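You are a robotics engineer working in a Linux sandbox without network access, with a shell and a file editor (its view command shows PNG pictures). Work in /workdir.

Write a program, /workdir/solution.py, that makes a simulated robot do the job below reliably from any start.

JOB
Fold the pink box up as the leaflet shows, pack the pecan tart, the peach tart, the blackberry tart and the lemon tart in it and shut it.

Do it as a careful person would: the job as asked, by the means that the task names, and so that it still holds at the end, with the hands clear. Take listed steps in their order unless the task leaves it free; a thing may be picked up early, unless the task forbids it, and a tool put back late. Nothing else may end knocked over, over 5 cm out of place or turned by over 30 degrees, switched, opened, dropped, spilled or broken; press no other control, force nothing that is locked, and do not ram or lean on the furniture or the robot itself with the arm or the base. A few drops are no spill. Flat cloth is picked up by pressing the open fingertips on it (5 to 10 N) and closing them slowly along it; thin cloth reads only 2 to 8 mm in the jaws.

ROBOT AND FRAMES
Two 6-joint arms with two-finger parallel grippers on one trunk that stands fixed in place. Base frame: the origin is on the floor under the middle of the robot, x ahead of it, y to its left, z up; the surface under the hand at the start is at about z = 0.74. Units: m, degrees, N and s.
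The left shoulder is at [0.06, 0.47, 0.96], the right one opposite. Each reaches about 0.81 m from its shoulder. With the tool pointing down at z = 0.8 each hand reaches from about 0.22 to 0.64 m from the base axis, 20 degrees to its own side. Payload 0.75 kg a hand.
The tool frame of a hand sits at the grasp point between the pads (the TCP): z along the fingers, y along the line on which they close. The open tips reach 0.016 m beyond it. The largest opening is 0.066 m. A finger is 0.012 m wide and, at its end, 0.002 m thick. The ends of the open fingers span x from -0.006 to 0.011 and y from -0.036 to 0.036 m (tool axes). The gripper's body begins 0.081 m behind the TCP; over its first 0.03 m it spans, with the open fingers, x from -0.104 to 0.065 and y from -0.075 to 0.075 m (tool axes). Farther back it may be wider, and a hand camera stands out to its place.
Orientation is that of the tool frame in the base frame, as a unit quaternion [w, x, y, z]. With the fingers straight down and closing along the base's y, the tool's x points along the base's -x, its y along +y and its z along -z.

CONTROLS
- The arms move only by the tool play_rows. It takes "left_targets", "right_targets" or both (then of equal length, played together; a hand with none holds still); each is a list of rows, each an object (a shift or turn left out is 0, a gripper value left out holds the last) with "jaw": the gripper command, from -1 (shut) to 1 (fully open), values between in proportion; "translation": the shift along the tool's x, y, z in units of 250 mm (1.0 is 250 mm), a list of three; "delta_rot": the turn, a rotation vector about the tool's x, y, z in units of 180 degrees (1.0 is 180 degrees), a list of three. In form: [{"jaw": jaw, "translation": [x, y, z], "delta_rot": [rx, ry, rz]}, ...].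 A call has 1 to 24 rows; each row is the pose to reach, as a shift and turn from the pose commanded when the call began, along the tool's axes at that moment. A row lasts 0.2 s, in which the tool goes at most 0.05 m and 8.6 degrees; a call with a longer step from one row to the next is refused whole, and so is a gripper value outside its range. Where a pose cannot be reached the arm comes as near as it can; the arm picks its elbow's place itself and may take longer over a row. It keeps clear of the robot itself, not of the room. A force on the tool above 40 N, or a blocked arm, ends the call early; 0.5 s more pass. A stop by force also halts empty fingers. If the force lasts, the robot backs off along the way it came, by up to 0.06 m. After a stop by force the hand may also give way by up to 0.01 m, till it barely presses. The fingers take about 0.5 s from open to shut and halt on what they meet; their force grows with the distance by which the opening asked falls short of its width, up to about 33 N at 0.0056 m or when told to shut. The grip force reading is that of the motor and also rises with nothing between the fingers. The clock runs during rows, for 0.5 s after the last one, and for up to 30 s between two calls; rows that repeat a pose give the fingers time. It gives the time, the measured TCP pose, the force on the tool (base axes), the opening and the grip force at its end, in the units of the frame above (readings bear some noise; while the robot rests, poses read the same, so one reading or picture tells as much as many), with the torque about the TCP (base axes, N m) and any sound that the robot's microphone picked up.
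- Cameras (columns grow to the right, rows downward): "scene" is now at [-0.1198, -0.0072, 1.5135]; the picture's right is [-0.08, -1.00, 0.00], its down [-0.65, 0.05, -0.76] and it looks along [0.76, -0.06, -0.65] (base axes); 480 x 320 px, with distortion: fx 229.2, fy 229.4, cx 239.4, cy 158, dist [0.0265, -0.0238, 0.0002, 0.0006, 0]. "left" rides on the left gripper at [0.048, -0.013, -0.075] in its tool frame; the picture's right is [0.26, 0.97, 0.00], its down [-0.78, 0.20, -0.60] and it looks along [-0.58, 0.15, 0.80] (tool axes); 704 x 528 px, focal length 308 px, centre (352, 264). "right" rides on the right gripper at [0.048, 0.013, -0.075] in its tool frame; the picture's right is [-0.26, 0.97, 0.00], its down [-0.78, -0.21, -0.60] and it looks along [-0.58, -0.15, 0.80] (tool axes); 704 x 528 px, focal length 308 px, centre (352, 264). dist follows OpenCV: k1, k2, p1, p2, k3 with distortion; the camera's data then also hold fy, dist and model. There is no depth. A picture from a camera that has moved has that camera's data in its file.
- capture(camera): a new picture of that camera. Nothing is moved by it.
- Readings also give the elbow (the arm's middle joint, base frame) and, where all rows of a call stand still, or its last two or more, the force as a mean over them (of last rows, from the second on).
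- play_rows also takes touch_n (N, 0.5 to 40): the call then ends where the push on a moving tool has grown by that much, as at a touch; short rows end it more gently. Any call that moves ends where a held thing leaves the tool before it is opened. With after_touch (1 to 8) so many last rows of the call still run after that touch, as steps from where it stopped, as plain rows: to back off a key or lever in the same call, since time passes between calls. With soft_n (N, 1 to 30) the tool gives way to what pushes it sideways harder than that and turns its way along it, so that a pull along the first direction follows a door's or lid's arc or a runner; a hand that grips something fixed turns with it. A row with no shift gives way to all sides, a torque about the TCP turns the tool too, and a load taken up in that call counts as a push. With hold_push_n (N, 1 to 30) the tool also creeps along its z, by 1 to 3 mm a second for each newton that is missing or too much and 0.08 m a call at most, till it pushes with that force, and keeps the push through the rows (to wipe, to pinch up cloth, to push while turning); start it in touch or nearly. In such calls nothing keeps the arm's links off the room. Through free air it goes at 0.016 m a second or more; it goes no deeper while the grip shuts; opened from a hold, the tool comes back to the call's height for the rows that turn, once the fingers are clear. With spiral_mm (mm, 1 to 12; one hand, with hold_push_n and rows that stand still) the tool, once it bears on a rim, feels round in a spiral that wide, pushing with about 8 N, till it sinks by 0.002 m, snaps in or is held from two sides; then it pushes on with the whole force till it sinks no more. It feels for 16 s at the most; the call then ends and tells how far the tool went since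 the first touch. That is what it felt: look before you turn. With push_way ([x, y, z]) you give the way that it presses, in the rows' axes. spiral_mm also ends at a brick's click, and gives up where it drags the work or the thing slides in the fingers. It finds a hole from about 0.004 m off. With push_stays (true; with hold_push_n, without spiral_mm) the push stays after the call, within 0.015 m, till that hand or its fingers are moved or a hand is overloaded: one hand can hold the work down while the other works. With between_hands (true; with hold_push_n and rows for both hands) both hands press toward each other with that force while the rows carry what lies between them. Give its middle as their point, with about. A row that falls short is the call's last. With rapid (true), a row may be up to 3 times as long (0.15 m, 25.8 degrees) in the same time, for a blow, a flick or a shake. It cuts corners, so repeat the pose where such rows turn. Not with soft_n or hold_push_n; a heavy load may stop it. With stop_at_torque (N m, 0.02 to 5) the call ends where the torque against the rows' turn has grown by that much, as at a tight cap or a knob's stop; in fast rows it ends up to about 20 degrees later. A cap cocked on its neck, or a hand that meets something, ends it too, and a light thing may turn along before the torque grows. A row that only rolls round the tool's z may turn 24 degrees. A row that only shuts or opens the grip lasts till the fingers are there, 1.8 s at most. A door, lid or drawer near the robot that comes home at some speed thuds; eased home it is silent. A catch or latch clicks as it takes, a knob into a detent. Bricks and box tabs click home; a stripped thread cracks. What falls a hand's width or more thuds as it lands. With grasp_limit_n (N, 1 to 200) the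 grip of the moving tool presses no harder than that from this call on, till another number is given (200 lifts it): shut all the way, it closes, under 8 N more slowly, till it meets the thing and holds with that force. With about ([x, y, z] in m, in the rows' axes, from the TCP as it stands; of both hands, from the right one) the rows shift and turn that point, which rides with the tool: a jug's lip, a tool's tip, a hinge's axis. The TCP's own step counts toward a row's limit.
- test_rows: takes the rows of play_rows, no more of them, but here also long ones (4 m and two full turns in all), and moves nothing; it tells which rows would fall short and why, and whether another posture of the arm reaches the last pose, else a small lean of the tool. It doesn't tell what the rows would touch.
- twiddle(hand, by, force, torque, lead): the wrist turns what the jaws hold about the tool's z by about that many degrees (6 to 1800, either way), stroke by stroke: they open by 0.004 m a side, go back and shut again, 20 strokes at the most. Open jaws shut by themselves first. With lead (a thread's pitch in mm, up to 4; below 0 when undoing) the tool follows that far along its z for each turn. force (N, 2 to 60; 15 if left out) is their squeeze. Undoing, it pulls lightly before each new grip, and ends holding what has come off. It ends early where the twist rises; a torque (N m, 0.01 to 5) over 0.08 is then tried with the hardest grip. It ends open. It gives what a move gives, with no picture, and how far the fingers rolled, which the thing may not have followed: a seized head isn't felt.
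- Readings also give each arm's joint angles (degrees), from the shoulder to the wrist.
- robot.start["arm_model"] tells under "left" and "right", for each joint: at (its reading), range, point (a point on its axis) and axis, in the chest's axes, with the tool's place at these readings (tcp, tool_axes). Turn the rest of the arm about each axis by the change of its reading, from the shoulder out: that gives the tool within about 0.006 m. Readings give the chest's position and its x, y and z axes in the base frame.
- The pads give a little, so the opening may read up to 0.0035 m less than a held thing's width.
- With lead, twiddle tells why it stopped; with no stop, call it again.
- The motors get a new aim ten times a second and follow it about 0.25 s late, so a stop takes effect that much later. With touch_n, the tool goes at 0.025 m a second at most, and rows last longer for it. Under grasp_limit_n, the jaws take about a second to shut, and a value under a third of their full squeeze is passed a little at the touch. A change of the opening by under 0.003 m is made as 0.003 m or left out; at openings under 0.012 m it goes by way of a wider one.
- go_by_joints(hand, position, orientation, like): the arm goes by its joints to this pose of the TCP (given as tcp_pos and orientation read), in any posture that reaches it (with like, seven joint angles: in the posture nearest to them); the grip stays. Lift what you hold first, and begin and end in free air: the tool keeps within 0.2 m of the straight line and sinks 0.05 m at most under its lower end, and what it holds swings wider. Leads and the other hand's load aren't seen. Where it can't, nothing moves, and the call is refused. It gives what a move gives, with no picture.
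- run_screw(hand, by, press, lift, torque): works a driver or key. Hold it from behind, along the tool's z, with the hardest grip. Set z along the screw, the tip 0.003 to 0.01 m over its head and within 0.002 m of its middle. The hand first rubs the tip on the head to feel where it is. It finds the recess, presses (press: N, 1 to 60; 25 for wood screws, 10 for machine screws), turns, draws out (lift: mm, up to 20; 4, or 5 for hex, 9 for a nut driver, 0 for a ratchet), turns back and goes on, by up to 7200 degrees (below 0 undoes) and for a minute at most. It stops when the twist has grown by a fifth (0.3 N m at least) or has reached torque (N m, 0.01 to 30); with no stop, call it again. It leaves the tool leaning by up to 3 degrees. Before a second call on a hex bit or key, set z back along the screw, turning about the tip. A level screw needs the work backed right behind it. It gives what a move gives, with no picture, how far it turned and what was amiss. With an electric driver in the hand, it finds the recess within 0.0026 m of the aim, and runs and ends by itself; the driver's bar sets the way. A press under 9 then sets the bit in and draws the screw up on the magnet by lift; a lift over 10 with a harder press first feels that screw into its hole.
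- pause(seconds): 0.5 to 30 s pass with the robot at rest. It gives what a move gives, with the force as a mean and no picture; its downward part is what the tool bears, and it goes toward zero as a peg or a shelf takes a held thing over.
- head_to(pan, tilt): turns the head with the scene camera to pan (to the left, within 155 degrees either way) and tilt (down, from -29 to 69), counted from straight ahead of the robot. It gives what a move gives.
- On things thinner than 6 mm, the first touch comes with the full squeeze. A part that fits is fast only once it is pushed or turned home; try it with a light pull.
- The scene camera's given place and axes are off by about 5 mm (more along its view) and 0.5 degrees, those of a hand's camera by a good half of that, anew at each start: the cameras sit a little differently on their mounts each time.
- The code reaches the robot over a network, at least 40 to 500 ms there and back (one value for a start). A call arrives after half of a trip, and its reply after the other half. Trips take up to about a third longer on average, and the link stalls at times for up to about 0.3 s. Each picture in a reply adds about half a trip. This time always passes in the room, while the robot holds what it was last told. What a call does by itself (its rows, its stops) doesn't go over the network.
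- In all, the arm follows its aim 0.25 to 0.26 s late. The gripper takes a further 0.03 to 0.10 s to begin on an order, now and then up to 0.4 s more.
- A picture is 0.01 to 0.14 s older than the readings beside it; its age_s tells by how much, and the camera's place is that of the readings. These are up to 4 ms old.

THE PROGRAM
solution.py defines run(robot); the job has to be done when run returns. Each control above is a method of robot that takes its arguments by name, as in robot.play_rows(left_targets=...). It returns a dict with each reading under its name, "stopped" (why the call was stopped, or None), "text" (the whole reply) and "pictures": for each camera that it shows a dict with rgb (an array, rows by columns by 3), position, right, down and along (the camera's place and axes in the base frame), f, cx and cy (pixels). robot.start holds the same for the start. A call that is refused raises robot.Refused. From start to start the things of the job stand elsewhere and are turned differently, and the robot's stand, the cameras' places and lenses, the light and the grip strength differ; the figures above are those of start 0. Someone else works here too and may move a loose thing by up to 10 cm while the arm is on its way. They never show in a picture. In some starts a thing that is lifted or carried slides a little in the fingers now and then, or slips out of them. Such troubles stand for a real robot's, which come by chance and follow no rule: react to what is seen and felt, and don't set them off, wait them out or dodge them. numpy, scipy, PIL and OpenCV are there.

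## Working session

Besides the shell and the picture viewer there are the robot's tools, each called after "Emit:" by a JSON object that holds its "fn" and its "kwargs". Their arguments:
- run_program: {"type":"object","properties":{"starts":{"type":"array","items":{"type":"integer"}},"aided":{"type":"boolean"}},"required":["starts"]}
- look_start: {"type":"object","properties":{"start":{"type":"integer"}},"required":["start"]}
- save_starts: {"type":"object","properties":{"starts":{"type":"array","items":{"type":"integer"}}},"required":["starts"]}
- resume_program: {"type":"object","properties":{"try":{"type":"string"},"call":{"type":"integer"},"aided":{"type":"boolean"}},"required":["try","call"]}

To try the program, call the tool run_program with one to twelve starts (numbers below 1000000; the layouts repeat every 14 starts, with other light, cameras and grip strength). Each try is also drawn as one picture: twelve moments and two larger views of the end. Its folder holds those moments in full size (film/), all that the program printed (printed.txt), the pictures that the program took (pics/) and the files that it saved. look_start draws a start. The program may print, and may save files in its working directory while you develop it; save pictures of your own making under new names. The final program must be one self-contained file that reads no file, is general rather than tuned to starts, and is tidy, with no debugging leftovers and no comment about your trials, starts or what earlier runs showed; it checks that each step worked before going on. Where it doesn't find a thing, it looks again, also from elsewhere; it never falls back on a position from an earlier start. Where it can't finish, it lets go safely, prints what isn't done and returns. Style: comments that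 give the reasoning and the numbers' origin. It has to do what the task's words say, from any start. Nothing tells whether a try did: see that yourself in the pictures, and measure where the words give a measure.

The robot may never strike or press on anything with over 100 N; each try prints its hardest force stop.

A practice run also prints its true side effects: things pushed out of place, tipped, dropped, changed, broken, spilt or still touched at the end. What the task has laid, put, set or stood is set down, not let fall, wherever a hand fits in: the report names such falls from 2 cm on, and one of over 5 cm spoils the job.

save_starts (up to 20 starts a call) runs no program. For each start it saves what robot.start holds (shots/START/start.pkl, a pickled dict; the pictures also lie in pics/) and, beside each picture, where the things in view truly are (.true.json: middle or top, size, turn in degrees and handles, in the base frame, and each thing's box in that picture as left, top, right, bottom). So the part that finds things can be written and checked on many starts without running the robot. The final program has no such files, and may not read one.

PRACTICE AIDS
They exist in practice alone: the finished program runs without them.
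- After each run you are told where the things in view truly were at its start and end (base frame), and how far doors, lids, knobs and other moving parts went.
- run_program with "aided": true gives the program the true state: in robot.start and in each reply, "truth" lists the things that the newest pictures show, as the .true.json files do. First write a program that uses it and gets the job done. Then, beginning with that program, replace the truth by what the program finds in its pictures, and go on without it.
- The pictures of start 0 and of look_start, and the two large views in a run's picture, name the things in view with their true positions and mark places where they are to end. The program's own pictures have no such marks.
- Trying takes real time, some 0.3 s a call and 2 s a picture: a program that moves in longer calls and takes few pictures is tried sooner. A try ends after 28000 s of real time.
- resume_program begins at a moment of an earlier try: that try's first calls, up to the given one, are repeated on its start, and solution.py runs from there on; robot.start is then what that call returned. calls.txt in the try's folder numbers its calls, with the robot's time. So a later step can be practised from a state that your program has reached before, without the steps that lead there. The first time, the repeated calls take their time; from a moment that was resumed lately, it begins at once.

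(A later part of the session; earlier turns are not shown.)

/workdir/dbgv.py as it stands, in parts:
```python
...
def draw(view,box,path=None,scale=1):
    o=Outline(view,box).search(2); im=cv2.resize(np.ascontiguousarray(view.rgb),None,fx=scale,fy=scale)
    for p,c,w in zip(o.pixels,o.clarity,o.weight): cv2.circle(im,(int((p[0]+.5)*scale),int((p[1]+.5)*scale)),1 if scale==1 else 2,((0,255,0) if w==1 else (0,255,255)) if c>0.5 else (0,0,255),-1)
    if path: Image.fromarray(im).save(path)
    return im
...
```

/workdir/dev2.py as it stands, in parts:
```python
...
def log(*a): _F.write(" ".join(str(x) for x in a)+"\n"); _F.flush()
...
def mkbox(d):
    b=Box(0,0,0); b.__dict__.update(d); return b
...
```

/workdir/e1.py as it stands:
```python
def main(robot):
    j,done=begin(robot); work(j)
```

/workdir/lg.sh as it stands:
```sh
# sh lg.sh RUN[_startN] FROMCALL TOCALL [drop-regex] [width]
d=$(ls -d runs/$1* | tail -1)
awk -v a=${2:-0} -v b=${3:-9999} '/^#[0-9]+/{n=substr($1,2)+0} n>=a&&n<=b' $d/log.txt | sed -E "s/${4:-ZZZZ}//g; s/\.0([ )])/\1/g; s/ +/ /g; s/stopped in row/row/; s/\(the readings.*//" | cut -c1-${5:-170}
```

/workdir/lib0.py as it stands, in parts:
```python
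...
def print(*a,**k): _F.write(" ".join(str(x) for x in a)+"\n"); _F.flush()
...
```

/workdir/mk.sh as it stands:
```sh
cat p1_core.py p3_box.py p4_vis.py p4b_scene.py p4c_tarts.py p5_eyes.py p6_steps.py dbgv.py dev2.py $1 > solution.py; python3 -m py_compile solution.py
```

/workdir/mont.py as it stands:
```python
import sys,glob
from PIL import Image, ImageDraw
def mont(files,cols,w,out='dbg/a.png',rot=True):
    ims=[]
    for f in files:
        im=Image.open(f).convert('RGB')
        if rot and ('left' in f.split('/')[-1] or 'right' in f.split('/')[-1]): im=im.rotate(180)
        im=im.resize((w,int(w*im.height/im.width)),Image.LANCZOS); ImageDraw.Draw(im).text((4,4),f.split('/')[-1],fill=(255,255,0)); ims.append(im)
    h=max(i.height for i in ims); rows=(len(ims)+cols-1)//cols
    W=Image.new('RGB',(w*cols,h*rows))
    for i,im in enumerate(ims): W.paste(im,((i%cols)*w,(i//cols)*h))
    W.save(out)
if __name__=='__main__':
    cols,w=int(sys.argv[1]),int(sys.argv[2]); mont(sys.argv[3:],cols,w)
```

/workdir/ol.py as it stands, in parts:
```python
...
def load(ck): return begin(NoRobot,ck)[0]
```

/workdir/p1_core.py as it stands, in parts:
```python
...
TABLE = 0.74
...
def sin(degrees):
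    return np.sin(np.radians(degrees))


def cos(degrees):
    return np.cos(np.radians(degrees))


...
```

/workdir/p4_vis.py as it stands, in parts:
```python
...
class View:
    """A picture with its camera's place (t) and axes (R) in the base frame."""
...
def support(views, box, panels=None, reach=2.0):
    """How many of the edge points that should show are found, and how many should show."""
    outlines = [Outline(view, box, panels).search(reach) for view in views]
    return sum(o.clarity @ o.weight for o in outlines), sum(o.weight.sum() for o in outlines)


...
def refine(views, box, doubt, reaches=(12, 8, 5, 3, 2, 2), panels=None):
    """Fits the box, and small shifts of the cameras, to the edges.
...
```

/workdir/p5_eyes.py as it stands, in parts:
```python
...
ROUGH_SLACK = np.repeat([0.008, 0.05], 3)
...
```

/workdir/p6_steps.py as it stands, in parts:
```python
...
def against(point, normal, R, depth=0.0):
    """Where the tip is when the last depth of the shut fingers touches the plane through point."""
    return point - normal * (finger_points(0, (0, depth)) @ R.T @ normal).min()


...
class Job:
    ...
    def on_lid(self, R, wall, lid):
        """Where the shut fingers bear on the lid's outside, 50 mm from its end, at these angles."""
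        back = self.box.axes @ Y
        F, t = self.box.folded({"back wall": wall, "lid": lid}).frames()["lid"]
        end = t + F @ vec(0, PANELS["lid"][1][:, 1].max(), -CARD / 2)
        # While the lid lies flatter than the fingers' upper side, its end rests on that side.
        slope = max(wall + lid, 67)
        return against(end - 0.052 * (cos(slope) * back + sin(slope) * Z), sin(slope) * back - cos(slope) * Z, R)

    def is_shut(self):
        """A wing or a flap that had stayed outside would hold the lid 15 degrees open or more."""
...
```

```bash
cd /workdir && ls runs/086_start25 runs/086_start25/pics | head -60; head -40 runs/086_start25/log.txt | cut -c1-250; cat dev2.py dbgv.py ol.py
```

```text
runs/086_start25:
c005_over.png
c014_trouble.png
c020_over.png
c029_trouble.png
c035_over.png
c044_trouble.png
c048_over.png
c057_trouble.png
calls.txt
film
film.png
log.txt
o005.pkl
o020.pkl
o035.pkl
o048.pkl
pics
printed.txt
solution.py
v001.pkl
v002.pkl
v003.pkl
v004.pkl
v005.pkl
v006.pkl
v007.pkl
v008.pkl
v009.pkl
v010.pkl
v011.pkl
v012.pkl
v013.pkl
v014.pkl
v015.pkl
v016.pkl

runs/086_start25/pics:
000_left.json
000_left.png
000_right.json
000_right.png
000_scene.json
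000_scene.png
006_scene.json
006_scene.png
009_left.json
009_left.png
011_left.json
011_left.png
014_left.json
014_left.png
016_left.json
016_left.png
017_scene.json
017_scene.png
024_scene.json
024_scene.png
027_left.json
027_left.png
scores 4.753545 2.3096452 1.1242307 [0.68  0.112 0.74 ] [ 0.532 -0.292  0.74 ]
TROUBLE #13 find the things : the box is not where it was seen @ get_bearings calibrate survey
#14 state  (437.0 82.0 -7.0) 
   anchor 17 left [-0.  -0.9  0.1]
   anchor 18 right [-1.6 -0.6  0.8]
scores 4.7858953 2.2877073 1.1202567 [0.68  0.112 0.74 ] [ 0.532 -0.292  0.74 ]
TROUBLE #28 find the things : the box is not where it was seen @ get_bearings calibrate survey
#29 state  (437.0 82.0 -7.0) 
   anchor 32 left [ 0.4  0.4 -0.8]
   anchor 33 right [-1.3 -0.6  0.9]
scores 4.78224 2.2770789 1.1259888 [0.68  0.112 0.74 ] [ 0.532 -0.292  0.74 ]
TROUBLE #43 find the things : the box is not where it was seen @ get_bearings calibrate survey
#44 state  (437.0 82.0 -7.0) 
   anchor 45 left [ 0.2  0.7 -0.2]
   anchor 46 right [-1.2 -1.   1. ]
scores 4.777708 2.2881064 1.1282058 [0.68  0.112 0.74 ] [ 0.532 -0.292  0.74 ]
TROUBLE #56 find the things : the box is not where it was seen @ get_bearings calibrate survey
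#57 state  (437.0 82.0 -7.0) 
GAVE UP find the things

_F=open("log.txt","a")
def log(*a): _F.write(" ".join(str(x) for x in a)+"\n"); _F.flush()
JL=False; ALLTEXT=False
class Spy:
    def __init__(s,robot): s._r=robot; s.start=robot.start; s.Refused=robot.Refused; s.n=0; s.tb=truth_box(robot.start.get('truth')); s.T={}; s.live=None; s.take(robot.start)
    def take(s,r):
        s.live=r.get('truth'); s.tb=truth_box(s.live,s.tb)
        for t in s.live or []: s.T[t['name']]=t
        if r.get('stopped'): log('   STOP',s.n,r['stopped'][:260])
        if 'text' in r:
            for l in r['text'].split('\n'):
                if l and not l.startswith(('left','right','time','chest','head')) and (ALLTEXT or any(w in l for w in('sound','click','thud','hear','short','reach','near'))): log('   TEXT',s.n,l[:250])
    def __getattr__(s,k):
        f=getattr(s._r,k)
        def g(**kw):
            s.n+=1; r=f(**kw); s.take(r); return r
        return g
class DEyes(Eyes):
    count=0
    def note(s,*a): log(*a)
    def overview(s):
        v=Eyes.overview(s); Image.fromarray(v.rgb).save('c%03d_over.png'%s.rig.robot.n); pickle.dump(v.__dict__,open('o%03d.pkl'%s.rig.robot.n,'wb')); return v
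    def snap(s,arm):
        v=Eyes.snap(s,arm); s.count+=1; spy=s.rig.robot
        pickle.dump(dict(rgb=v.rgb,hand=arm.name,t=v.t,R=v.R,focal=v.focal,centre=v.centre,slack=v.slack,exp=s.box.__dict__,truth=spy.tb and spy.tb.__dict__,T=spy.live),open('v%03d.pkl'%s.count,'wb')); return v
    def glance(s,arm,creases=(),**k):
        r=Eyes.glance(s,arm,creases,**k); spy=s.rig.robot
        draw(s.views[-1],s.box,'v%03d_%s.png'%(s.count,arm.name))
        log('LOOK%d'%s.count,'' if r else 'FAILED',show(s.box.folded({k:0 for k in CREASES if k not in creases})),'sup %d/%d'%support(s.views,s.box),'sd',' '.join('%.1f'%v for k,v in s.doubt.items() if k in creases),'| true',show(spy.tb.folded({k:0 for k in CREASES if k not in creases})) if spy.tb else '')
        return r
    def spot_tarts(s,arm,middle,reach):
        DBG.clear(); r=Eyes.spot_tarts(s,arm,middle,reach); T={k:np.array(t['centre']) for k,t in s.rig.robot.T.items() if k.endswith(' tart')}; o=[]
        for (kind,c),g in zip(r,DBG):
            n=min(T,key=lambda n:np.linalg.norm(T[n]-c)) if T else None
            o.append('%s%s %s %s'%(kind[:4],'' if not T or n.startswith(kind) else '!'+n,((c-(T[n] if T else 0))[:2]*1000).round(1),g[:10]))
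        log('TARTS%d'%s.count,'; '.join(o),'next',DBG[-1]); return r
class DRig(Rig):
    def anchor(s,arm):
        if s.robot.n>2: log('   anchor',s.robot.n,arm.name,((s.where(arm)[0]-arm.pose()[0])*1000).round(1))
        Rig.anchor(s,arm)
    def resync(s,arm,moving=False):
        Rig.resync(s,arm,moving)
        if moving: log('   resync F',s.reply[arm.name+'_ft_force'],((arm.sent[0]-s.read_tcp(arm)[0])*1000).round(1))
class DJob(Job):
    def __init__(s,robot):
        s.rig=DRig(Spy(robot)); s.eyes=DEyes(s.rig); s.left,s.right=s.rig.arms
    def note(s,tag,arm=None):
        spy=s.rig.robot; o=''
        if arm:
            p,R=s.rig.where(arm); o='%s e%s F%s w%.1f'%(arm.name[0].upper(),np.round(s.box.axes.T@(p-arm.pose()[0])*1000,1),np.round(s.rig.reply[arm.name+'_ft_force']).astype(int),s.rig.gap(arm)*1000)
        if arm and JL: o+=' dq%s way%s'%(np.degrees(s.rig.read_joints(arm)+arm.zero-arm.q).round(2),arm.way.round().astype(int))
        live=[t['name'] for t in spy.live or []]; tb=spy.tb
        if tb is not None:
            tb=tb.folded({k:0 for k,v in TN.items() if 'pink box '+v not in live}); pb=spy.T.get('pink box',{})
            o+=' '+show(tb)+(' TILT%s z%s'%(pb.get('tilt'),pb['centre'][2]) if pb.get('tilt') else '')
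        log('#%d'%spy.n,tag,o)
    def scene(s,tag):
        r=s.rig.robot.capture(camera='scene'); Image.fromarray(r['pictures']['scene']['rgb']).save('c%03d_%s.png'%(s.rig.robot.n,tag))
    def shot(s,arm,tag):
        r=s.rig.robot.capture(camera=arm.name); Image.fromarray(r['pictures'][arm.name]['rgb']).save('c%03d_%s_%s.png'%(s.rig.robot.n,tag,arm.name))
    def ck(s,tag):
        st=dict(n=s.rig.robot.n,count=s.eyes.count,arms=[a.__dict__ for a in s.rig.arms],box=s.box.__dict__,mount=[s.eyes.mount[a] for a in s.rig.arms],slack=[s.eyes.slack[a] for a in s.rig.arms],tb=s.rig.robot.tb and s.rig.robot.tb.__dict__,T=s.rig.robot.T,start=s.start0,extra=getattr(s,'extra',{}),tarts=s.eyes.tarts,leaflet=s.eyes.leaflet,tray=s.eyes.tray)
        pickle.dump(st,open('ck_%s.pkl'%tag,'wb')); log('CK',tag,'call',s.rig.robot.n,'t',s.rig.reply['time'])
def mkbox(d):
    b=Box(0,0,0); b.__dict__.update(d); return b
def begin(robot,ck=None):
    if robot.start['time']<1:
        j=DJob(robot); j.start0={k:v for k,v in robot.start.items()}; return j,False
    st=pickle.load(open('/workdir/runs/'+ck,'rb'))
    class R0: start=st['start']; Refused=robot.Refused
    j=DJob(R0); j.start0=st['start']; spy=j.rig.robot; spy._r=robot; spy.n=st['n']; spy.T=st['T']; spy.tb=st['tb'] and mkbox(st['tb']); j.eyes.count=st['count']; j.extra=st['extra']
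    if 'left_tcp_pos' in robot.start: j.rig.reply=robot.start
    for a,d,m,sl in zip(j.rig.arms,st['arms'],st['mount'],st['slack']): a.adrift=False; a.__dict__.update(d); j.eyes.mount[a]=m; j.eyes.slack[a]=FINE_SLACK
    j.eyes.box=mkbox(st['box']); j.eyes.tarts=st.get('tarts',[]); j.eyes.leaflet=st.get('leaflet'); j.eyes.tray=st.get('tray'); return j,True
def run(robot):
    import traceback
    try: main(robot)
    except Exception: log(traceback.format_exc()[-900:])

def work(j,first=0,last=99,tries=4):
    import traceback,time
    for k,(what,step) in enumerate(j.steps()):
        if not first<=k<=last: continue
        fails=0; lost=False
        while True:
            try:
                if lost: j.recover()
                step(); break
            except (Trouble,j.rig.robot.Refused) as e:
                tb=traceback.extract_tb(e.__traceback__); lost=not isinstance(e,Moved); fails+=1 if lost else 0.2
                log('TROUBLE' if lost else 'MOVED','#%d'%j.rig.robot.n,what,':',str(e)[:200],'@',' '.join(f.name for f in tb[1:]))
                if lost: j.scene('trouble'); j.note('state')
            if fails>=tries: log('GAVE UP',what); j.withdraw(); return
        j.note('DONE '+what); j.ck('%d'%k)
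    if last>=len(j.steps())-1: j.withdraw(); j.scene('end'); j.note('END')
import pickle, json
from PIL import Image
np.set_printoptions(suppress=True,precision=4,linewidth=160)
TN={'side-':'left side','side+':'right side','front ear-':'left front ear','front ear+':'right front ear','back ear-':'left back ear','back ear+':'right back ear','front wall':'front wall','wall top':'wall top','inner wall':'inner wall','back wall':'back wall','lid':'lid','wing-':'left lid wing','wing+':'right lid wing','flap':'lid flap'}
SHORT={'side-':'S-','side+':'S+','front ear-':'FE-','front ear+':'FE+','back ear-':'BE-','back ear+':'BE+','front wall':'FW','wall top':'WT','inner wall':'IW','back wall':'BW','lid':'LID','wing-':'W-','wing+':'W+','flap':'FL'}
def truth_box(T,old=None):
    T={t['name']:t for t in T or []}; b=old.copy() if old else None
    if 'pink box' in T:
        t=T['pink box']; n=Box(t['centre'][0],t['centre'][1],t['yaw']); b=n if b is None else n.folded(b.angle)
    if b is None: return None
    for k,v in TN.items():
        if 'pink box '+v in T: b.angle[k]=T['pink box '+v]['now']
    return b
def show(b): return '(%.1f %.1f %.1f) '%(b.x*1000,b.y*1000,b.yaw)+' '.join('%s=%.0f'%(SHORT[k],v) for k,v in b.angle.items() if abs(v)>0.9)
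def draw(view,box,path=None,scale=1):
    o=Outline(view,box).search(2); im=cv2.resize(np.ascontiguousarray(view.rgb),None,fx=scale,fy=scale)
    for p,c,w in zip(o.pixels,o.clarity,o.weight): cv2.circle(im,(int((p[0]+.5)*scale),int((p[1]+.5)*scale)),1 if scale==1 else 2,((0,255,0) if w==1 else (0,255,255)) if c>0.5 else (0,0,255),-1)
    if path: Image.fromarray(im).save(path)
    return im
def mkbox(d):
    b=Box(0,0,0); b.__dict__.update(d); return b
# offline: load a checkpoint into a job without a robot
import os,sys; os.chdir('/workdir/dbg'); sys.path.insert(0,'/workdir')
from solution import *
import solution
class NoRobot:
    start={'time':5}
    class Refused(Exception): pass
def load(ck): return begin(NoRobot,ck)[0]
```

```bash
cd /workdir && cat p4_vis.py; python3 mont.py 3 520 runs/086_start25/c005_over.png runs/086_start25/pics/009_left.png runs/086_start25/pics/011_left.png runs/086_start25/pics/014_left.png runs/086_start25/pics/016_left.png runs/086_start25/pics/000_right.png
```

```text
# ---------------------------------------------------------------- pictures

# Where the open fingers stand in the left camera's picture; the right one's is its mirror image.
FINGER_PIXELS = [[(0, 150), (255, 150), (262, 205), (150, 400), (110, 528), (0, 528)],
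                 [(435, 205), (470, 205), (704, 335), (704, 528), (440, 528), (425, 260)]]


class View:
    """A picture with its camera's place (t) and axes (R) in the base frame."""

    def __init__(self, picture, hand=None):
        self.rgb = picture["rgb"]
        self.focal = vec(picture["f"], picture.get("fy", picture["f"]))
        self.centre = vec(picture["cx"], picture["cy"])
        self.dist = np.array(picture["dist"], float) if "dist" in picture else None
        u, _, v = np.linalg.svd(np.stack([picture["right"], picture["down"], picture["along"]], 1))
        self.R, self.t = u @ v, np.array(picture["position"], float)
        self.slack = vec(0.008, 0.008, 0.008, 0.012, 0.012, 0.012)   # doubt about t (m) and R (rad)
        self.smooth = cv2.GaussianBlur(self.rgb.astype("f4"), (0, 0), 0.7)
        red, green, blue = np.moveaxis(np.log(self.smooth + 12), 2, 0)
        # Differences of logarithms don't change with the light: about 0.15 on the card and 0 on
        # wood, paper and the card's grey cut edge.
        self.pink = (red + blue) / 2 - green
        self.light = np.log(self.smooth @ vec(0.4, 0.1, 0.5).astype("f4") + 25)
        self.clear = np.ones(self.rgb.shape[:2], "u1")
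        if hand:
            cv2.fillPoly(self.clear, [np.array(p, "i4") for p in FINGER_PIXELS], 0)
            self.clear = np.ascontiguousarray(self.clear[:, ::-1] if hand == "right" else self.clear)

    def project(self, points, shift=np.zeros(6)):
        """Pixel coordinates (array indices) and depth, with the camera moved by shift."""
        c = (points - self.t - shift[:3]) @ (rot(shift[3:]) @ self.R)
        xy = c[:, :2] / np.maximum(c[:, 2:], 1e-3)
        if self.dist is not None:
            r2 = np.minimum((xy ** 2).sum(1, keepdims=True), 2)
            xy = xy * (1 + self.dist[0] * r2 + self.dist[1] * r2 ** 2)
        return xy * self.focal + self.centre - 0.5, c[:, 2]

    def placed(self, t, R):
        twin = copy.copy(self)
        twin.t, twin.R = t, R
        return twin

    def shifted(self, shift):
        return self.placed(self.t + shift[:3], rot(shift[3:]) @ self.R)

    def sample(self, layer, pixels):
        return map_coordinates(layer, [pixels[..., 1], pixels[..., 0]], order=1, mode="nearest")

    def shows(self, pixels, depth):
        height, width = self.clear.shape
        inside = (depth > 0.03) & (pixels > 4).all(1) & (pixels < [width - 5, height - 5]).all(1)
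        index = np.where(inside[:, None], pixels, 0).astype(int)
        return inside & (self.clear[index[:, 1], index[:, 0]] > 0)


def _edge_samples():
    """Points every 4 mm round all panels: panel, place, way along, and the crease there, if any."""
    rows = []
    creases = {name: PANELS[name][1][:2] for name in CREASES}
    for index, (name, (_, outline)) in enumerate(PANELS.items()):
        own = [c for c in CREASES if name in (c, PANELS[c][0])]
        for a, b in zip(outline, np.roll(outline, -1, 0)):
            count = int(np.linalg.norm(b - a) / 0.004)
            for p in a + (b - a) * (np.arange(count)[:, None] + 0.5) / max(count, 1):
                crease = -1
                for c in own:
                    start, end = creases[c]
                    f = np.clip((p - start) @ (end - start) / ((end - start) @ (end - start)), 0, 1)
                    if np.linalg.norm(start + f * (end - start) - p) < 0.001:
                        crease = CREASES.index(c)
                rows.append([index, crease, *p, 0, *unit(b - a), 0])
    rows = np.array(rows)
    return rows[:, 0].astype(int), rows[:, 1].astype(int), rows[:, 2:5], rows[:, 5:8]


EDGE_PANEL, EDGE_CREASE, EDGE_PLACE, EDGE_ALONG = _edge_samples()
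HULLS = [cv2.convexHull(outline.astype("f4"))[:, 0].astype(float) for _, outline in PANELS.values()]


def panel_frames(box):
    frames = box.frames()
    return np.array([frames[name][0] for name in PANELS]), np.array([frames[name][1] for name in PANELS])


def hidden(points, eye, Rs, ts, own=-1):
    """Which points lie behind a panel other than their own."""
    covered = np.zeros(len(points), bool)
    for index, hull in enumerate(HULLS):
        a, b = (points - ts[index]) @ Rs[index], (eye - ts[index]) @ Rs[index]
        top = np.sign(b[2]) * CARD / 2
        crosses = (own != index) & ((a[:, 2] - top) * np.sign(b[2]) < -0.0008)
        if crosses.any():
            a = a[crosses]
            hit = (a + (b - a) * ((top - a[:, 2]) / (b[2] - a[:, 2] + 1e-12))[:, None])[:, None, :2] - hull
            side = np.roll(hull, -1, 0) - hull
            inside = (side[:, 0] * hit[..., 1] - side[:, 1] * hit[..., 0]) / np.linalg.norm(side, axis=1)
            covered[crosses] |= inside.min(1) > -0.0005
    return covered


class Outline:
    """The edges of the box's faces that a view should show, and where the picture has them."""

    def __init__(self, view, box, panels=None):
        self.view = view
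        Rs, ts = panel_frames(box)
        fold = np.r_[[box.angle[name] for name in CREASES], 0][EDGE_CREASE]
        keep = (EDGE_CREASE < 0) | (fold > 40)          # a crease shows only once it is well folded
        if panels is not None:
            keep &= np.isin(EDGE_PANEL, [list(PANELS).index(name) for name in panels])
        panel, along, fold = EDGE_PANEL[keep], EDGE_ALONG[keep], fold[keep]
        R, t = Rs[panel], ts[panel]
        outward = np.cross(along, Z)
        sight = view.t - np.einsum("nij,nj->ni", R, EDGE_PLACE[keep]) - t
        facing = (sight * R[:, :, 2]).sum(1) / np.linalg.norm(sight, axis=1)
        face = np.sign(facing)[:, None]
        # At a crease the inner faces meet short of it, and the outer ones go round it.
        mitre = np.minimum(np.tan(np.radians(fold / 2)), np.where(facing > 0, 3, 0.5))[:, None]
        place = EDGE_PLACE[keep] + CARD / 2 * face * (Z - mitre * outward)
        points = np.einsum("nij,nj->ni", R, place) + t
        pixels, depth = view.project(points)
        tangent = view.project(points + 1e-4 * np.einsum("nij,nj->ni", R, along))[0] - pixels
        across = view.project(points + 1e-4 * np.einsum("nij,nj->ni", R, outward))[0] - pixels
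        normal = tangent[:, ::-1] * [1, -1] / (np.linalg.norm(tangent, axis=1, keepdims=True) + 1e-12)
        normal *= np.sign((normal * across).sum(1))[:, None]
        # Inside a fold there is no edge to see, and a face seen edge-on is too narrow.
        seen = view.shows(pixels, depth) & (abs(facing) > 0.15) & ((fold == 0) | (facing < 0))
        seen[seen] = ~hidden(points[seen], view.t, Rs, ts, panel[seen])
        self.panel, self.place, self.pixels, self.normal = panel[seen], place[seen], pixels[seen], normal[seen]
        # A crease is rounded, and a face that hangs over lies in deep shade.
        self.weight = (np.where(fold == 0, 1.0, 0.3) * np.where(face[:, 0] * R[:, 2, 2] < -0.1, 0.3, 1))[seen]

    def search(self, reach):
        """Within reach pixels across each edge: where the pink face ends, and how clearly (0 to 1)."""
        view = self.view
        stride = 0.5 if reach < 10 else 1.0
        offsets = np.arange(-reach - 3, reach + 3.01, stride)
        line = self.pixels[:, None] + self.normal[:, None] * offsets[:, None]
        pink, light = view.sample(view.pink, line), view.sample(view.light, line)
        one, n = int(1 / stride), len(offsets) - int(6 / stride)
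        pink, light = ([layer[:, k * one:k * one + n] for k in range(7)] for layer in (pink, light))
        inner = (pink[0] + pink[1]) / 2
        fade = (pink[1] + pink[2] - pink[4] - pink[5]) / 2
        step = light[2] - light[4]
        strength = np.maximum(fade, 0) / 0.12 + np.minimum(abs(step), 1.2) / 0.5
        # The face must be pink and lit; black beyond it is a finger, not the card's end.
        strength *= np.clip((inner - 0.03) / 0.04, 0, 1) * (light[1] > np.log(58))
        strength *= np.where((light[6] < np.log(52)) & (light[1] > np.log(100)), 0.2, 1)
        offsets = offsets[3 * one:3 * one + n]
        best = np.clip((strength * np.exp(-0.5 * (offsets / (0.9 * reach)) ** 2)).argmax(1), 1, n - 2)
        a, b, c = (strength[np.arange(len(best)), best + k] for k in (-1, 0, 1))
        found = offsets[best] + stride * np.clip(0.5 * (a - c) / np.minimum(a - 2 * b + c, -1e-6), -1, 1)
        self.target = self.pixels + self.normal * found[:, None]
        self.clarity = np.clip((b - 0.2) / 0.5, 0, 1) * (b >= np.maximum(a, c) * 0.9)
        return self

    def misfit(self, frames, shift):
        Rs, ts = frames
        points = np.einsum("nij,nj->ni", Rs[self.panel], self.place) + ts[self.panel]
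        return ((self.view.project(points, shift)[0] - self.target) * self.normal).sum(1)


def support(views, box, panels=None, reach=2.0):
    """How many of the edge points that should show are found, and how many should show."""
    outlines = [Outline(view, box, panels).search(reach) for view in views]
    return sum(o.clarity @ o.weight for o in outlines), sum(o.weight.sum() for o in outlines)


def borne_out(views, box, panels, least):
    found, due = support(views, box, panels)
    return found > max(least, 0.6 * due)


def changed(box, changes):
    """The box with x, y, yaw and crease angles changed by the given amounts."""
    moved = box.copy(**{k: getattr(box, k) + v for k, v in changes.items() if k not in CREASES})
    return moved.folded({k: box.angle[k] + v for k, v in changes.items() if k in CREASES})


def linearise(outlines, box, doubt):
    """The misfits, and how they change per spread of each unknown: the box's, then the cameras'."""
    def misfits(frames, shifts):
        return np.concatenate([o.misfit(frames, s) for o, s in zip(outlines, shifts)])

    frames, still = panel_frames(box), np.zeros((len(outlines), 6))
    slack = np.concatenate([o.view.slack for o in outlines])
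    misfit = misfits(frames, still)
    columns = [misfits(panel_frames(changed(box, {k: 1e-3 * v})), still) for k, v in doubt.items()]
    columns += [misfits(frames, d.reshape(-1, 6)) for d in 1e-3 * np.diag(slack)]
    return misfit, (np.array(columns) - misfit).T / 1e-3


def refine(views, box, doubt, reaches=(12, 8, 5, 3, 2, 2), panels=None):
    """Fits the box, and small shifts of the cameras, to the edges.

    doubt gives the prior spread of what may change: "x" and "y" in m, "yaw" and creases in
    degrees. Returns the box, the shifted views and the spread that is left.
    """
    count = len(doubt)
    spread = np.r_[list(doubt.values()), np.concatenate([view.slack for view in views])]

    def state(x):
        shifts = (x * spread)[count:].reshape(-1, 6)
        return changed(box, dict(zip(doubt, x * spread))), [v.shifted(s) for v, s in zip(views, shifts)]

    x = np.zeros(len(spread))
    for reach in reaches:
        current, shifted = state(x)
        outlines = [Outline(view, current, panels).search(reach) for view in shifted]
        trust = np.concatenate([o.clarity * o.weight for o in outlines])
        misfit, J = linearise(outlines, current, doubt)
        scale, change = max(0.8, 0.3 * reach), np.zeros_like(x)
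        for wide in (2, 2, 1, 1, 1, 1):
            # Neighbouring points err together, so each counts as a third of a measurement.
            w = trust / (1 + ((misfit + J @ change) / (wide * scale)) ** 2) ** 2 / scale ** 2 / 3
            A = J.T @ (J * w[:, None]) + np.eye(len(x))
            change = -np.linalg.solve(A, J.T @ (w * misfit) + x)
        x = x + change
    return (*state(x), dict(zip(doubt, np.sqrt(np.diag(np.linalg.inv(A))) * spread)))


def promise(view, box, doubt):
    """How much a picture from this view would tell about the unknowns (log of the gain)."""
    outline = Outline(view, box)
    outline.target = outline.pixels
    _, J = linearise([outline], box, doubt)
    A = J.T @ (J * outline.weight[:, None]) / 3 + np.eye(J.shape[1])
    return -0.5 * np.log(np.diag(np.linalg.inv(A))[:len(doubt)]).sum()


def carried_by(name):
    """A panel and all that hang on it."""
    return [name] + [c for child in CREASES if PANELS[child][0] == name for c in carried_by(child)]


def merit(views, box, panels=None, reach=2.0):
    """Edges found count for a guess, and edges missed count half as much against it."""
    found, due = support(views, box, panels, reach)
    return found - 0.35 * due


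def best_fit(fits):
    return max(fits, key=lambda fit: merit(fit[1], fit[0]))


def scan(views, box, name):
    """The crease's angles that the edges bear out best."""
    angles = np.arange(-15, 170, 3.0)
    score = np.array([merit(views, box.folded({name: a}), carried_by(name), 5.0) for a in angles])
    peaks = [k for k in np.argsort(-score) if score[k] >= score[max(k - 2, 0):k + 3].max()]
    return angles[peaks[:2]]


POSE_DOUBT = {"x": 0.01, "y": 0.01, "yaw": 3.0}


def measure(views, box, creases):
    """Fits the box's place and the named creases, which may be far from what was expected."""
    loose = [panel for name in creases for panel in carried_by(name)]
    # Any flap that stands up may have been nudged by a few degrees.
    raised = {name: 4.0 for name in CREASES if box.middle(name)[2] > TABLE + CARD}
    doubt = {**POSE_DOUBT, **raised, **dict.fromkeys(creases, 10.0)}
    fits = [refine(views, box, doubt, (25, 16, 10, 6, 4, 3, 2, 2))]
    placed, shifted, _ = refine(views, box, POSE_DOUBT, (35, 25, 16, 10, 6, 4),
                                [panel for panel in PANELS if panel not in loose])
    fits.append(refine(views, placed, doubt, (8, 5, 3, 2, 2)))
    for name in creases:
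        start = placed.folded(best_fit(fits)[0].angle)
        fits += [refine(views, start.folded({name: angle}), doubt, (8, 5, 3, 2, 2))
                 for angle in scan(shifted, start, name)]
    return best_fit(fits)


# ---------------------------------------------------------------- calibration

# Outline points of the two open fingertips in the left camera's picture, and the tips' corners.
TIP_PIXELS = {-1: [(190, 173.5), (249.2, 170.2), (248.4, 199.6), (198.3, 289.5)],
              1: [(500, 245.3), (452.2, 219.1), (439.8, 242.7), (448.5, 289.5)]}
TIP_CORNERS = np.array([TIP + (x * 0.00515, side * OPENING / 2, 0) for side in (-1, 1) for x in (1, -1)])


def tip_corners(view, hand):
    """The four corners of the dark fingertips in a picture, each where two fitted lines cross."""
    value = view.smooth.max(2)
    shifts = np.mgrid[-30:31, -30:31].reshape(2, -1).T
    corners = []
    for side in (-1, 1):
        shape = np.array(TIP_PIXELS[side if hand == "left" else -side]) - 0.5
        if hand == "right":
            shape[:, 0] = view.rgb.shape[1] - 1 - shape[:, 0]
        points = np.array([np.linspace(a + 0.12 * (b - a), b - 0.12 * (b - a), 20)
                           for a, b in zip(shape, shape[1:])])
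        normals = np.array([unit((b - a)[::-1] * [1, -1]) for a, b in zip(shape, shape[1:])])[:, None]
        normals *= np.sign((normals * (points[:, :1] - shape.mean(0))).sum(2, keepdims=True))
        tries = points + shifts[:, None, None]
        contrast = np.log((view.sample(value, tries + 2.5 * normals) + 8)
                          / (view.sample(value, tries - 2.5 * normals) + 8))
        points = points + shifts[np.minimum(contrast, 0.6).sum((1, 2)).argmax()]
        offsets = np.arange(-5, 5.01, 0.25)
        rise = np.diff(view.sample(value, points[:, :, None] + normals[:, :, None] * offsets[:, None]))
        rise = np.maximum(rise, 0) ** 3 + 1e-9
        points = points + normals * ((rise * (offsets[:-1] + 0.125)).sum(2) / rise.sum(2))[..., None]
        fits = [cv2.fitLine(p.astype("f4"), cv2.DIST_WELSCH, 0.5, 0.01, 0.01).ravel().astype(float)
                for p in points]
        lines = [np.cross([x, y, 1], [x + dx, y + dy, 1]) for dx, dy, x, y in fits]
        corners += [c[:2] / c[2] for c in (np.cross(lines[0], lines[1]), np.cross(lines[1], lines[2]))]
    return np.array(corners)
```

View /workdir/dbg/a.png

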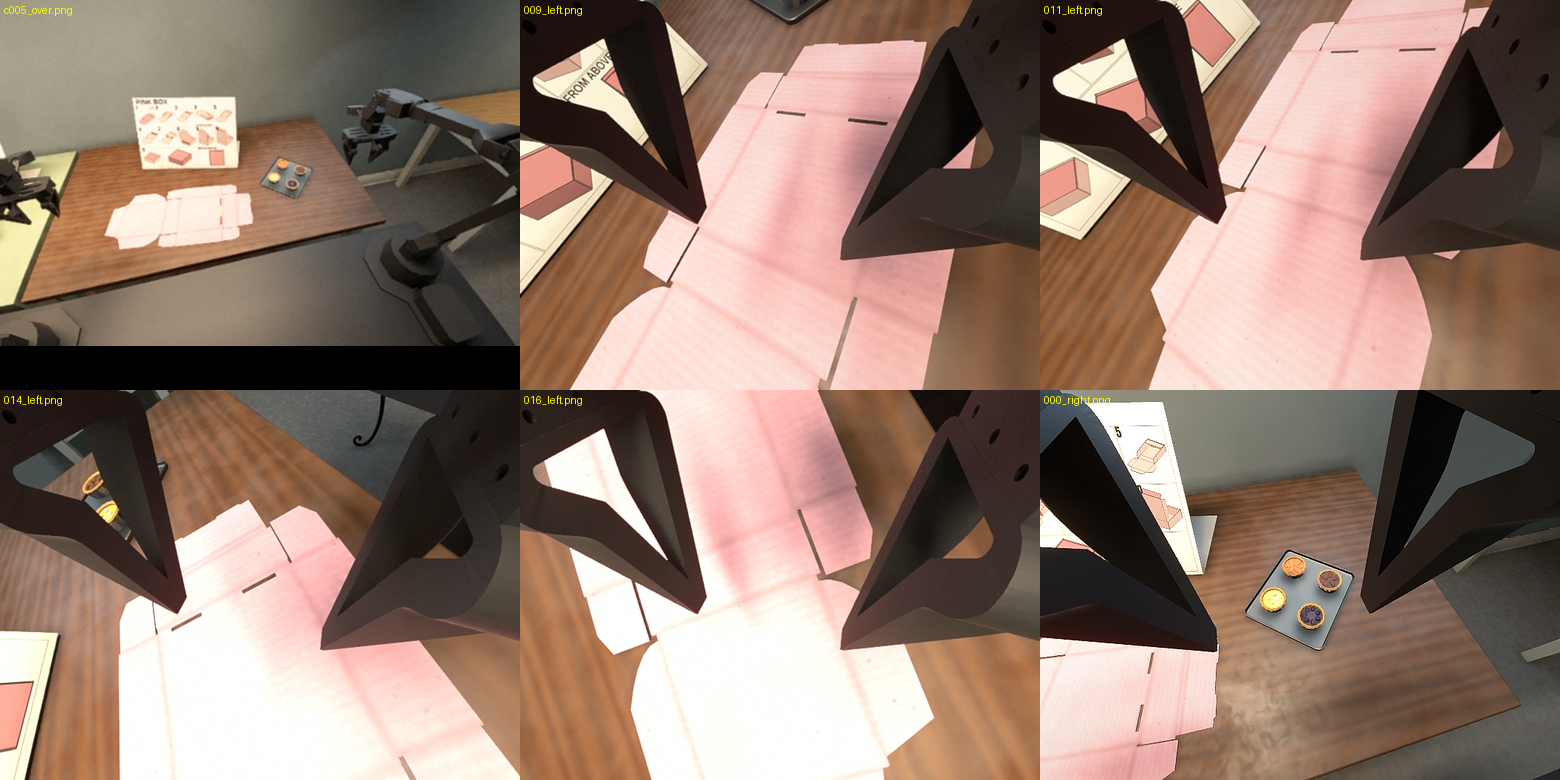

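```bash
cd /workdir && cat p4c_tarts.py; cat > t14.py <<'E'
from ol import *
import glob
for f in sorted(glob.glob('/workdir/runs/086_start25/v00[1-4].pkl')):
    d=pickle.load(open(f,'rb')); rgb=d['rgb'].astype(float)
    m=rgb[...,0]>225
    print(f[-8:], 'red>225 %.2f'%m.mean(), 'red>250 %.2f'%(rgb[...,0]>250).mean(), 'g>245 %.2f'%(rgb[...,1]>245).mean(), np.percentile(rgb[m],[5,50,95],axis=0).tolist())
    r,g,b=np.moveaxis(np.log(rgb+12),2,0); p=(r+b)/2-g
    for lo in range(150,256,15):
        mm=(rgb[...,1]>=lo)&(rgb[...,1]<lo+15)&(rgb[...,2]>140)
        if mm.sum()>500: print('   G',lo,np.median(rgb[mm],0),'%.3f'%np.median(p[mm]))
E
python3 t14.py
```

```text
# ---------------------------------------------------------------- the tarts

TARTS = ["pecan", "peach", "blackberry", "lemon"]
TART_RADIUS = 0.0255                           # of the cup; the fluted crust stands out by 1.5 mm more
CRUST = TABLE + 0.0225                         # the crust's top, on the sheet or in the box


def kind_of_tart(red, green, blue):
    """From the filling's colour against the crust's, as logarithms, which the light doesn't change."""
    if red < -0.17:
        return "pecan" if red - blue > -0.38 else "blackberry"
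    return "lemon" if green - red > 0.07 else "peach"


def find_tarts(view, box, middle, reach):
    """The tarts within reach of middle, by their rings of crust: a list of (kind, middle of the ring)."""
    def sample(layer, points):
        flat = points.reshape(-1, 3)
        pixels, depth = view.project(flat)
        seen = view.shows(pixels, depth) & ~hidden(flat, view.t, *panel_frames(box))
        return np.where(seen, view.sample(layer, pixels), np.nan).reshape(points.shape[:-1])

    # Crust is far yellower than the sheet, the wood, the card and the tart's own foil cup.
    yellow = np.log(np.maximum(view.smooth[..., 1] - view.smooth[..., 2], 0) + 20)
    half = int(reach / MM)
    offsets = np.arange(-half - 32, half + 33) * MM
    plan = sample(yellow, middle + offsets[:, None, None] * X + offsets[None, :, None] * Y)

    def ring(radius):
        return np.array([plan[32 + i:33 + i + 2 * half, 32 + j:33 + j + 2 * half]
                         for i, j, _ in np.round(radius * CIRCLE).astype(int)])

    contrast = np.clip((np.maximum(ring(23), ring(25)) - ring(30)) / 0.4, -1, 1)
    score = np.nansum(contrast, 0) / np.maximum(np.isfinite(contrast).sum(0), 0.6 * len(CIRCLE))
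    score = cv2.GaussianBlur(score, (0, 0), 1)
    tarts, radii = [], np.arange(21, 33.1, 0.25) * MM
    while score.max() > 0.62:
        i, j = np.unravel_index(score.argmax(), score.shape)
        top = score.max()
        cv2.circle(score, (int(j), int(i)), 42, 0, -1)
        centre = middle + vec(i - half, j - half, 0) * MM
        for _ in range(3):
            # Capped at the crust's own level, so that a yellower filling makes no edge.
            profile = sample(yellow, centre + CIRCLE[:, None] * radii[:, None])
            profile = np.minimum(profile, np.nanmedian(profile[:, 14]))
            fall = (profile[:, :-4] - profile[:, 4:]) * np.exp(-((radii[2:-2] - 0.027) / 0.005) ** 2)
            whole = np.isfinite(fall).all(1)
            edge = radii[2:-2][fall[whole].argmax(1)]
            fit = least_squares(lambda v: np.r_[v[2] + CIRCLE[whole, :2] @ v[:2] - edge, 2 * (v[2] - 0.027)],
                                [0, 0, 0.027], loss="soft_l1", f_scale=0.0007).x
            centre = centre + vec(*fit[:2], 0)
        disc = centre + CIRCLE[:, None] * vec(0.006, 0.01, 0.014, 0.018, 0.0245)[:, None]
        colours = np.log([sample(view.smooth[..., k] + 12, disc) for k in range(3)])
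        filling = np.nanmedian(colours[..., :-1], (1, 2)) - np.nanmedian(colours[..., -1], 1)
        tarts.append((kind_of_tart(*filling), centre))
        DBG.append('%.2f r%.1f R%.2f R-B%.2f G-R%.2f'%(top,fit[2]*1000,filling[0],filling[0]-filling[2],filling[1]-filling[0]))
    DBG.append(round(float(score.max()),2))
    return tarts
DBG=[]
v001.pkl red>225 0.40 red>250 0.20 g>245 0.01 [[233.0, 165.0, 159.0], [251.0, 210.0, 199.0], [255.0, 238.0, 221.0]]
   G 150 [222. 158. 153.] 0.145
   G 165 [236. 172. 166.] 0.131
   G 180 [246. 187. 180.] 0.111
   G 195 [250. 203. 194.] 0.081
   G 210 [253. 219. 211.] 0.047
   G 225 [254. 228. 218.] 0.034
   G 240 [253. 244. 217.] -0.043
v002.pkl red>225 0.41 red>250 0.17 g>245 0.02 [[234.0, 167.90000000000055, 161.0], [249.0, 208.0, 198.0], [255.0, 239.0, 222.0]]
   G 150 [223. 158. 152.] 0.145
   G 165 [236. 174. 166.] 0.129
   G 180 [245. 189. 181.] 0.106
   G 195 [248. 202. 193.] 0.077
   G 210 [251. 219. 209.] 0.046
   G 225 [253. 228. 218.] 0.032
   G 240 [253. 248. 222.] -0.045
v003.pkl red>225 0.37 red>250 0.36 g>245 0.20 [[253.0, 185.0, 179.0], [255.0, 249.0, 236.0], [255.0, 255.0, 255.0]]
   G 150 [228. 162. 145.] 0.146
   G 165 [252. 173. 157.] 0.138
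   G 180 [255. 188. 183.] 0.130
   G 195 [255. 204. 196.] 0.090
   G 210 [255. 218. 210.] 0.056
   G 225 [255. 232. 222.] 0.024
   G 240 [254. 253. 243.] -0.004
   G 255 [255. 255. 254.] -0.002
v004.pkl red>225 0.41 red>250 0.39 g>245 0.25 [[249.0, 178.0, 174.0], [255.0, 253.0, 245.0], [255.0, 255.0, 255.0]]
   G 150 [220. 157. 155.] 0.155
   G 165 [242. 173. 169.] 0.151
   G 180 [255. 187. 182.] 0.134
   G 195 [255. 203. 196.] 0.092
   G 210 [255. 217. 209.] 0.059
   G 225 [255. 232. 223.] 0.024
   G 240 [254. 253. 247.] -0.005
   G 255 [255. 255. 254.] -0.004
```

```bash
cd /workdir && D='(S|FE|BE)[+-]=(8|9)[0-9]|(FW|WT|IW)=[-0-9]+|sd [0-9. ]+'; sh lg.sh 086_start23 484 530 "$D" 220 | head -50; echo; sh lg.sh 086_start15 518 560 "$D" 220 | head -30; ls runs/086_start23/c*.png
```

```text
#484 put R e[-0.8 0.7 2.3] F[-2 -3 3] w40.3 (422 -38 1) BW=20
LOOK84 (418.6 -40.7 0.7) sup 143/167 | true (422 -38 1) 
TARTS85 peac [-4.8 -4.5] 1.00 r26.7; peca [-4.4 -3.2] 1.00 r26.5; blac [-5.8 -4.6] 1.00 r26.7; lemo [-5.4 -3.4] 1.00 r26 next 0.13
#488 DONE pack the tarts (422 -38 1) BW=20
CK 8 call 488 t 1074.9
LOOK86 (416.2 -40.7 0.8) BW=17 LID=3 sup 180/201 | true (422 -38 1) BW=20 LID=-2
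LOOK87 FAILED (416.2 -40.7 0.8) sup 34/211 | true (422 -38 1) 
LOOK88 (415.9 -39.7 0.9) sup 212/286 | true (422 -38 1) 
 STOP 502 row 8 (left hand): the force on the tool passed its limit at 40 N 
 resync F [1.0, -0.1, 2.1] [ 3.5 -0.9 5.1]
TROUBLE #502 shut the lid : the arm was stopped: row 8 (left hand): the force on the tool passed its limit at 40 N 
#503 state (422 -38 1) LID=-2 W+=88 W-=90 FL=66
 anchor 505 left [-1. 2.4 0.5]
 anchor 507 right [3.4 0.8 9.2]
LOOK89 (418 -38 0.7) sup 35/38 | true (422 -31 1) 
LOOK90 FAILED (416.4 -33.9 0.7) BW=20 LID=-1 W+=88 W-=89 FL=67 sup 250/276 | true (422 -31 1) BW=20 LID=-1 W+=88 W-=90 FL=66
LOOK91 FAILED (416.4 -34.7 0.7) BW=20 LID=-3 W+=86 W-=88 FL=67 sup 289/315 | true (422 -31 1) BW=20 LID=-1 W+=88 W-=90 FL=66
LOOK92 (416.6 -33.9 0.6) BW=19 sup 191/200 | true (422 -31 1) BW=20 LID=-1
LOOK93 FAILED (416.6 -33.9 0.6) sup 34/208 | true (422 -31 1) 
LOOK94 (415.7 -33.1 0.8) sup 210/282 | true (422 -31 1) 
 STOP 526 row 10 (left hand): the force on the tool passed its limit at 40 N 
 resync F [1.9, 0.4, 0.6] [ 4.5 -1.2 6.6]
TROUBLE #526 shut the lid : the arm was stopped: row 10 (left hand): the force on the tool passed its limit at 40 N 
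#527 state (422 -31 1) LID=-1 W+=88 W-=90 FL=66
 anchor 529 left [-1.6 1.3 -1.4]
 anchor 531 right [3.6 1.9 8.4]
LOOK95 (417.2 -29.1 0.4) sup 37/41 | true (422 -22 1) 
LOOK96 FAILED (416.4 -25.2 0.5) BW=21 LID=-1 W+=89 W-=90 FL=67 sup 236/271 | true (422 -22 1) BW=20 LID=-1 W+=88 W-=90 FL=66
LOOK97 FAILED (416.3 -25.3 0.6) BW=21 LID=-3 W+=86 W-=88 FL=67 sup 284/305 | true (422 -22 1) BW=20 LID=-1 W+=88 W-=90 FL=66
LOOK98 (416.3 -24.8 0.5) BW=19 sup 191/201 | true (422 -22 1) BW=20 LID=-1
LOOK99 FAILED (416.3 -24.8 0.5) sup 41/207 | true (422 -22 1) 
LOOK100 (415.8 -24.2 0.6) sup 205/288 | true (422 -22 1) 
 STOP 552 row 11 (left hand): the force on the tool passed its limit at 40 N 
 resync F [0.8, -0.5, 3.0] [ 2.8 -0.6 4.1]
TROUBLE #552 shut the lid : the arm was stopped: row 11 (left hand): the force on the tool passed its limit at 40 N 

#521 DONE pack the tarts (419 -40 1) BW=24
CK 8 call 521 t 1268.4
LOOK87 (417.4 -42 0.5) BW=20 LID=3 sup 181/207 | true (419 -40 1) BW=24 LID=-1
LOOK88 (416.1 -42.2 -0.1) sup 108/180 | true (419 -40 1) 
 STOP 532 row 13 (left hand): the force on the tool passed its limit at 40 N 
 resync F [1.2, -0.5, 0.0] [ 4.9 -1.5 7.7]
TROUBLE #532 shut the lid : the arm was stopped: row 13 (left hand): the force on the tool passed its limit at 40 N 
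#533 state (419 -40 1) LID=-1 W+=90 W-=92 FL=69
 anchor 535 left [-2. 1.8 -1.5]
 anchor 537 right [ 2.7 -0.4 9.3]
LOOK89 (416.3 -35.3 -0) sup 30/34 | true (419 -33 1) 
LOOK90 FAILED (417.5 -35.8 0.4) BW=24 W+=89 W-=93 FL=64 sup 242/276 | true (419 -33 1) BW=24 LID=-1 W+=90 W-=92 FL=69
LOOK91 FAILED (417.1 -36.6 0.3) BW=23 LID=1 W+=89 W-=93 FL=64 sup 252/273 | true (419 -33 1) BW=24 LID=-1 W+=90 W-=92 FL=69
LOOK92 (417.7 -36.6 0.4) BW=24 sup 178/187 | true (419 -33 1) BW=24 LID=-1
LOOK93 FAILED (417.7 -36.6 0.4) sup 74/164 | true (419 -33 1) 
LOOK94 (417.3 -35 0.2) sup 208/260 | true (419 -33 1) 
#559 swung L e[2.7 2.9 1.3] F[-6 7 4] w0 (419 -32 1) BW=90 LID=69 W+=90 W-=92 FL=69
runs/086_start23/c005_over.png
runs/086_start23/c503_trouble.png
runs/086_start23/c527_trouble.png
runs/086_start23/c553_trouble.png
runs/086_start23/c579_trouble.png
```

```bash
cd /workdir && python3 - <<'E'
import re
s=open('p6_steps.py').read()
s=s.replace('''        slope = max(wall + lid, 67)
        return against(end - 0.052 * (cos(slope) * back + sin(slope) * Z), sin(slope) * back - cos(slope) * Z, R)
''','''        slope = max(wall + lid, 67)
        down = min(0.052, end[2] - TABLE - 0.01)                   # the fingertips stay off the table
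        return against(end - down * (cos(slope) * back + sin(slope) * Z), sin(slope) * back - cos(slope) * Z, R)
''')
open('p6_steps.py','w').write(s)
s=open('p4_vis.py').read()
s=s.replace('''        self.pink = (red + blue) / 2 - green
''','''        self.pink = (red + blue) / 2 - green
        # In a bright picture the card washes out to white, so all that is that bright counts as pink.
        self.pink = np.maximum(self.pink, 0.1 * np.clip((self.smooth.min(2) - 160) / 30, -5, 1))
''')
open('p4_vis.py','w').write(s)
E
sh mk.sh e1.py; cat > t15.py <<'E'
from ol import *
import glob,sys
def mkview(d):
    v=View(dict(rgb=d['rgb'],f=d['focal'][0],fy=d['focal'][1],cx=d['centre'][0],cy=d['centre'][1],right=d['R'][:,0],down=d['R'][:,1],along=d['R'][:,2],position=d['t']),d['hand']); v.slack=d['slack']; return v
if __name__=='__main__':
  for k,f in enumerate(sorted(glob.glob('/workdir/runs/086_start25/v00[1-4].pkl'))):
    d=pickle.load(open(f,'rb')); v=mkview(d); v.slack=ROUGH_SLACK; box=mkbox(d['exp'])
    _,(v,),_=refine([v],box,{},(30,30,20,12,8,5,3,2))
    print(f[-8:],'%d/%d'%support([v],box)); draw(v,box,'/workdir/dbg/s%d.png'%k)
E
python3 t15.py; python3 mont.py 2 704 dbg/s0.png dbg/s1.png dbg/s2.png dbg/s3.png
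```

```text
v001.pkl 228/262
v002.pkl 198/205
v003.pkl 152/156
v004.pkl 185/186
```

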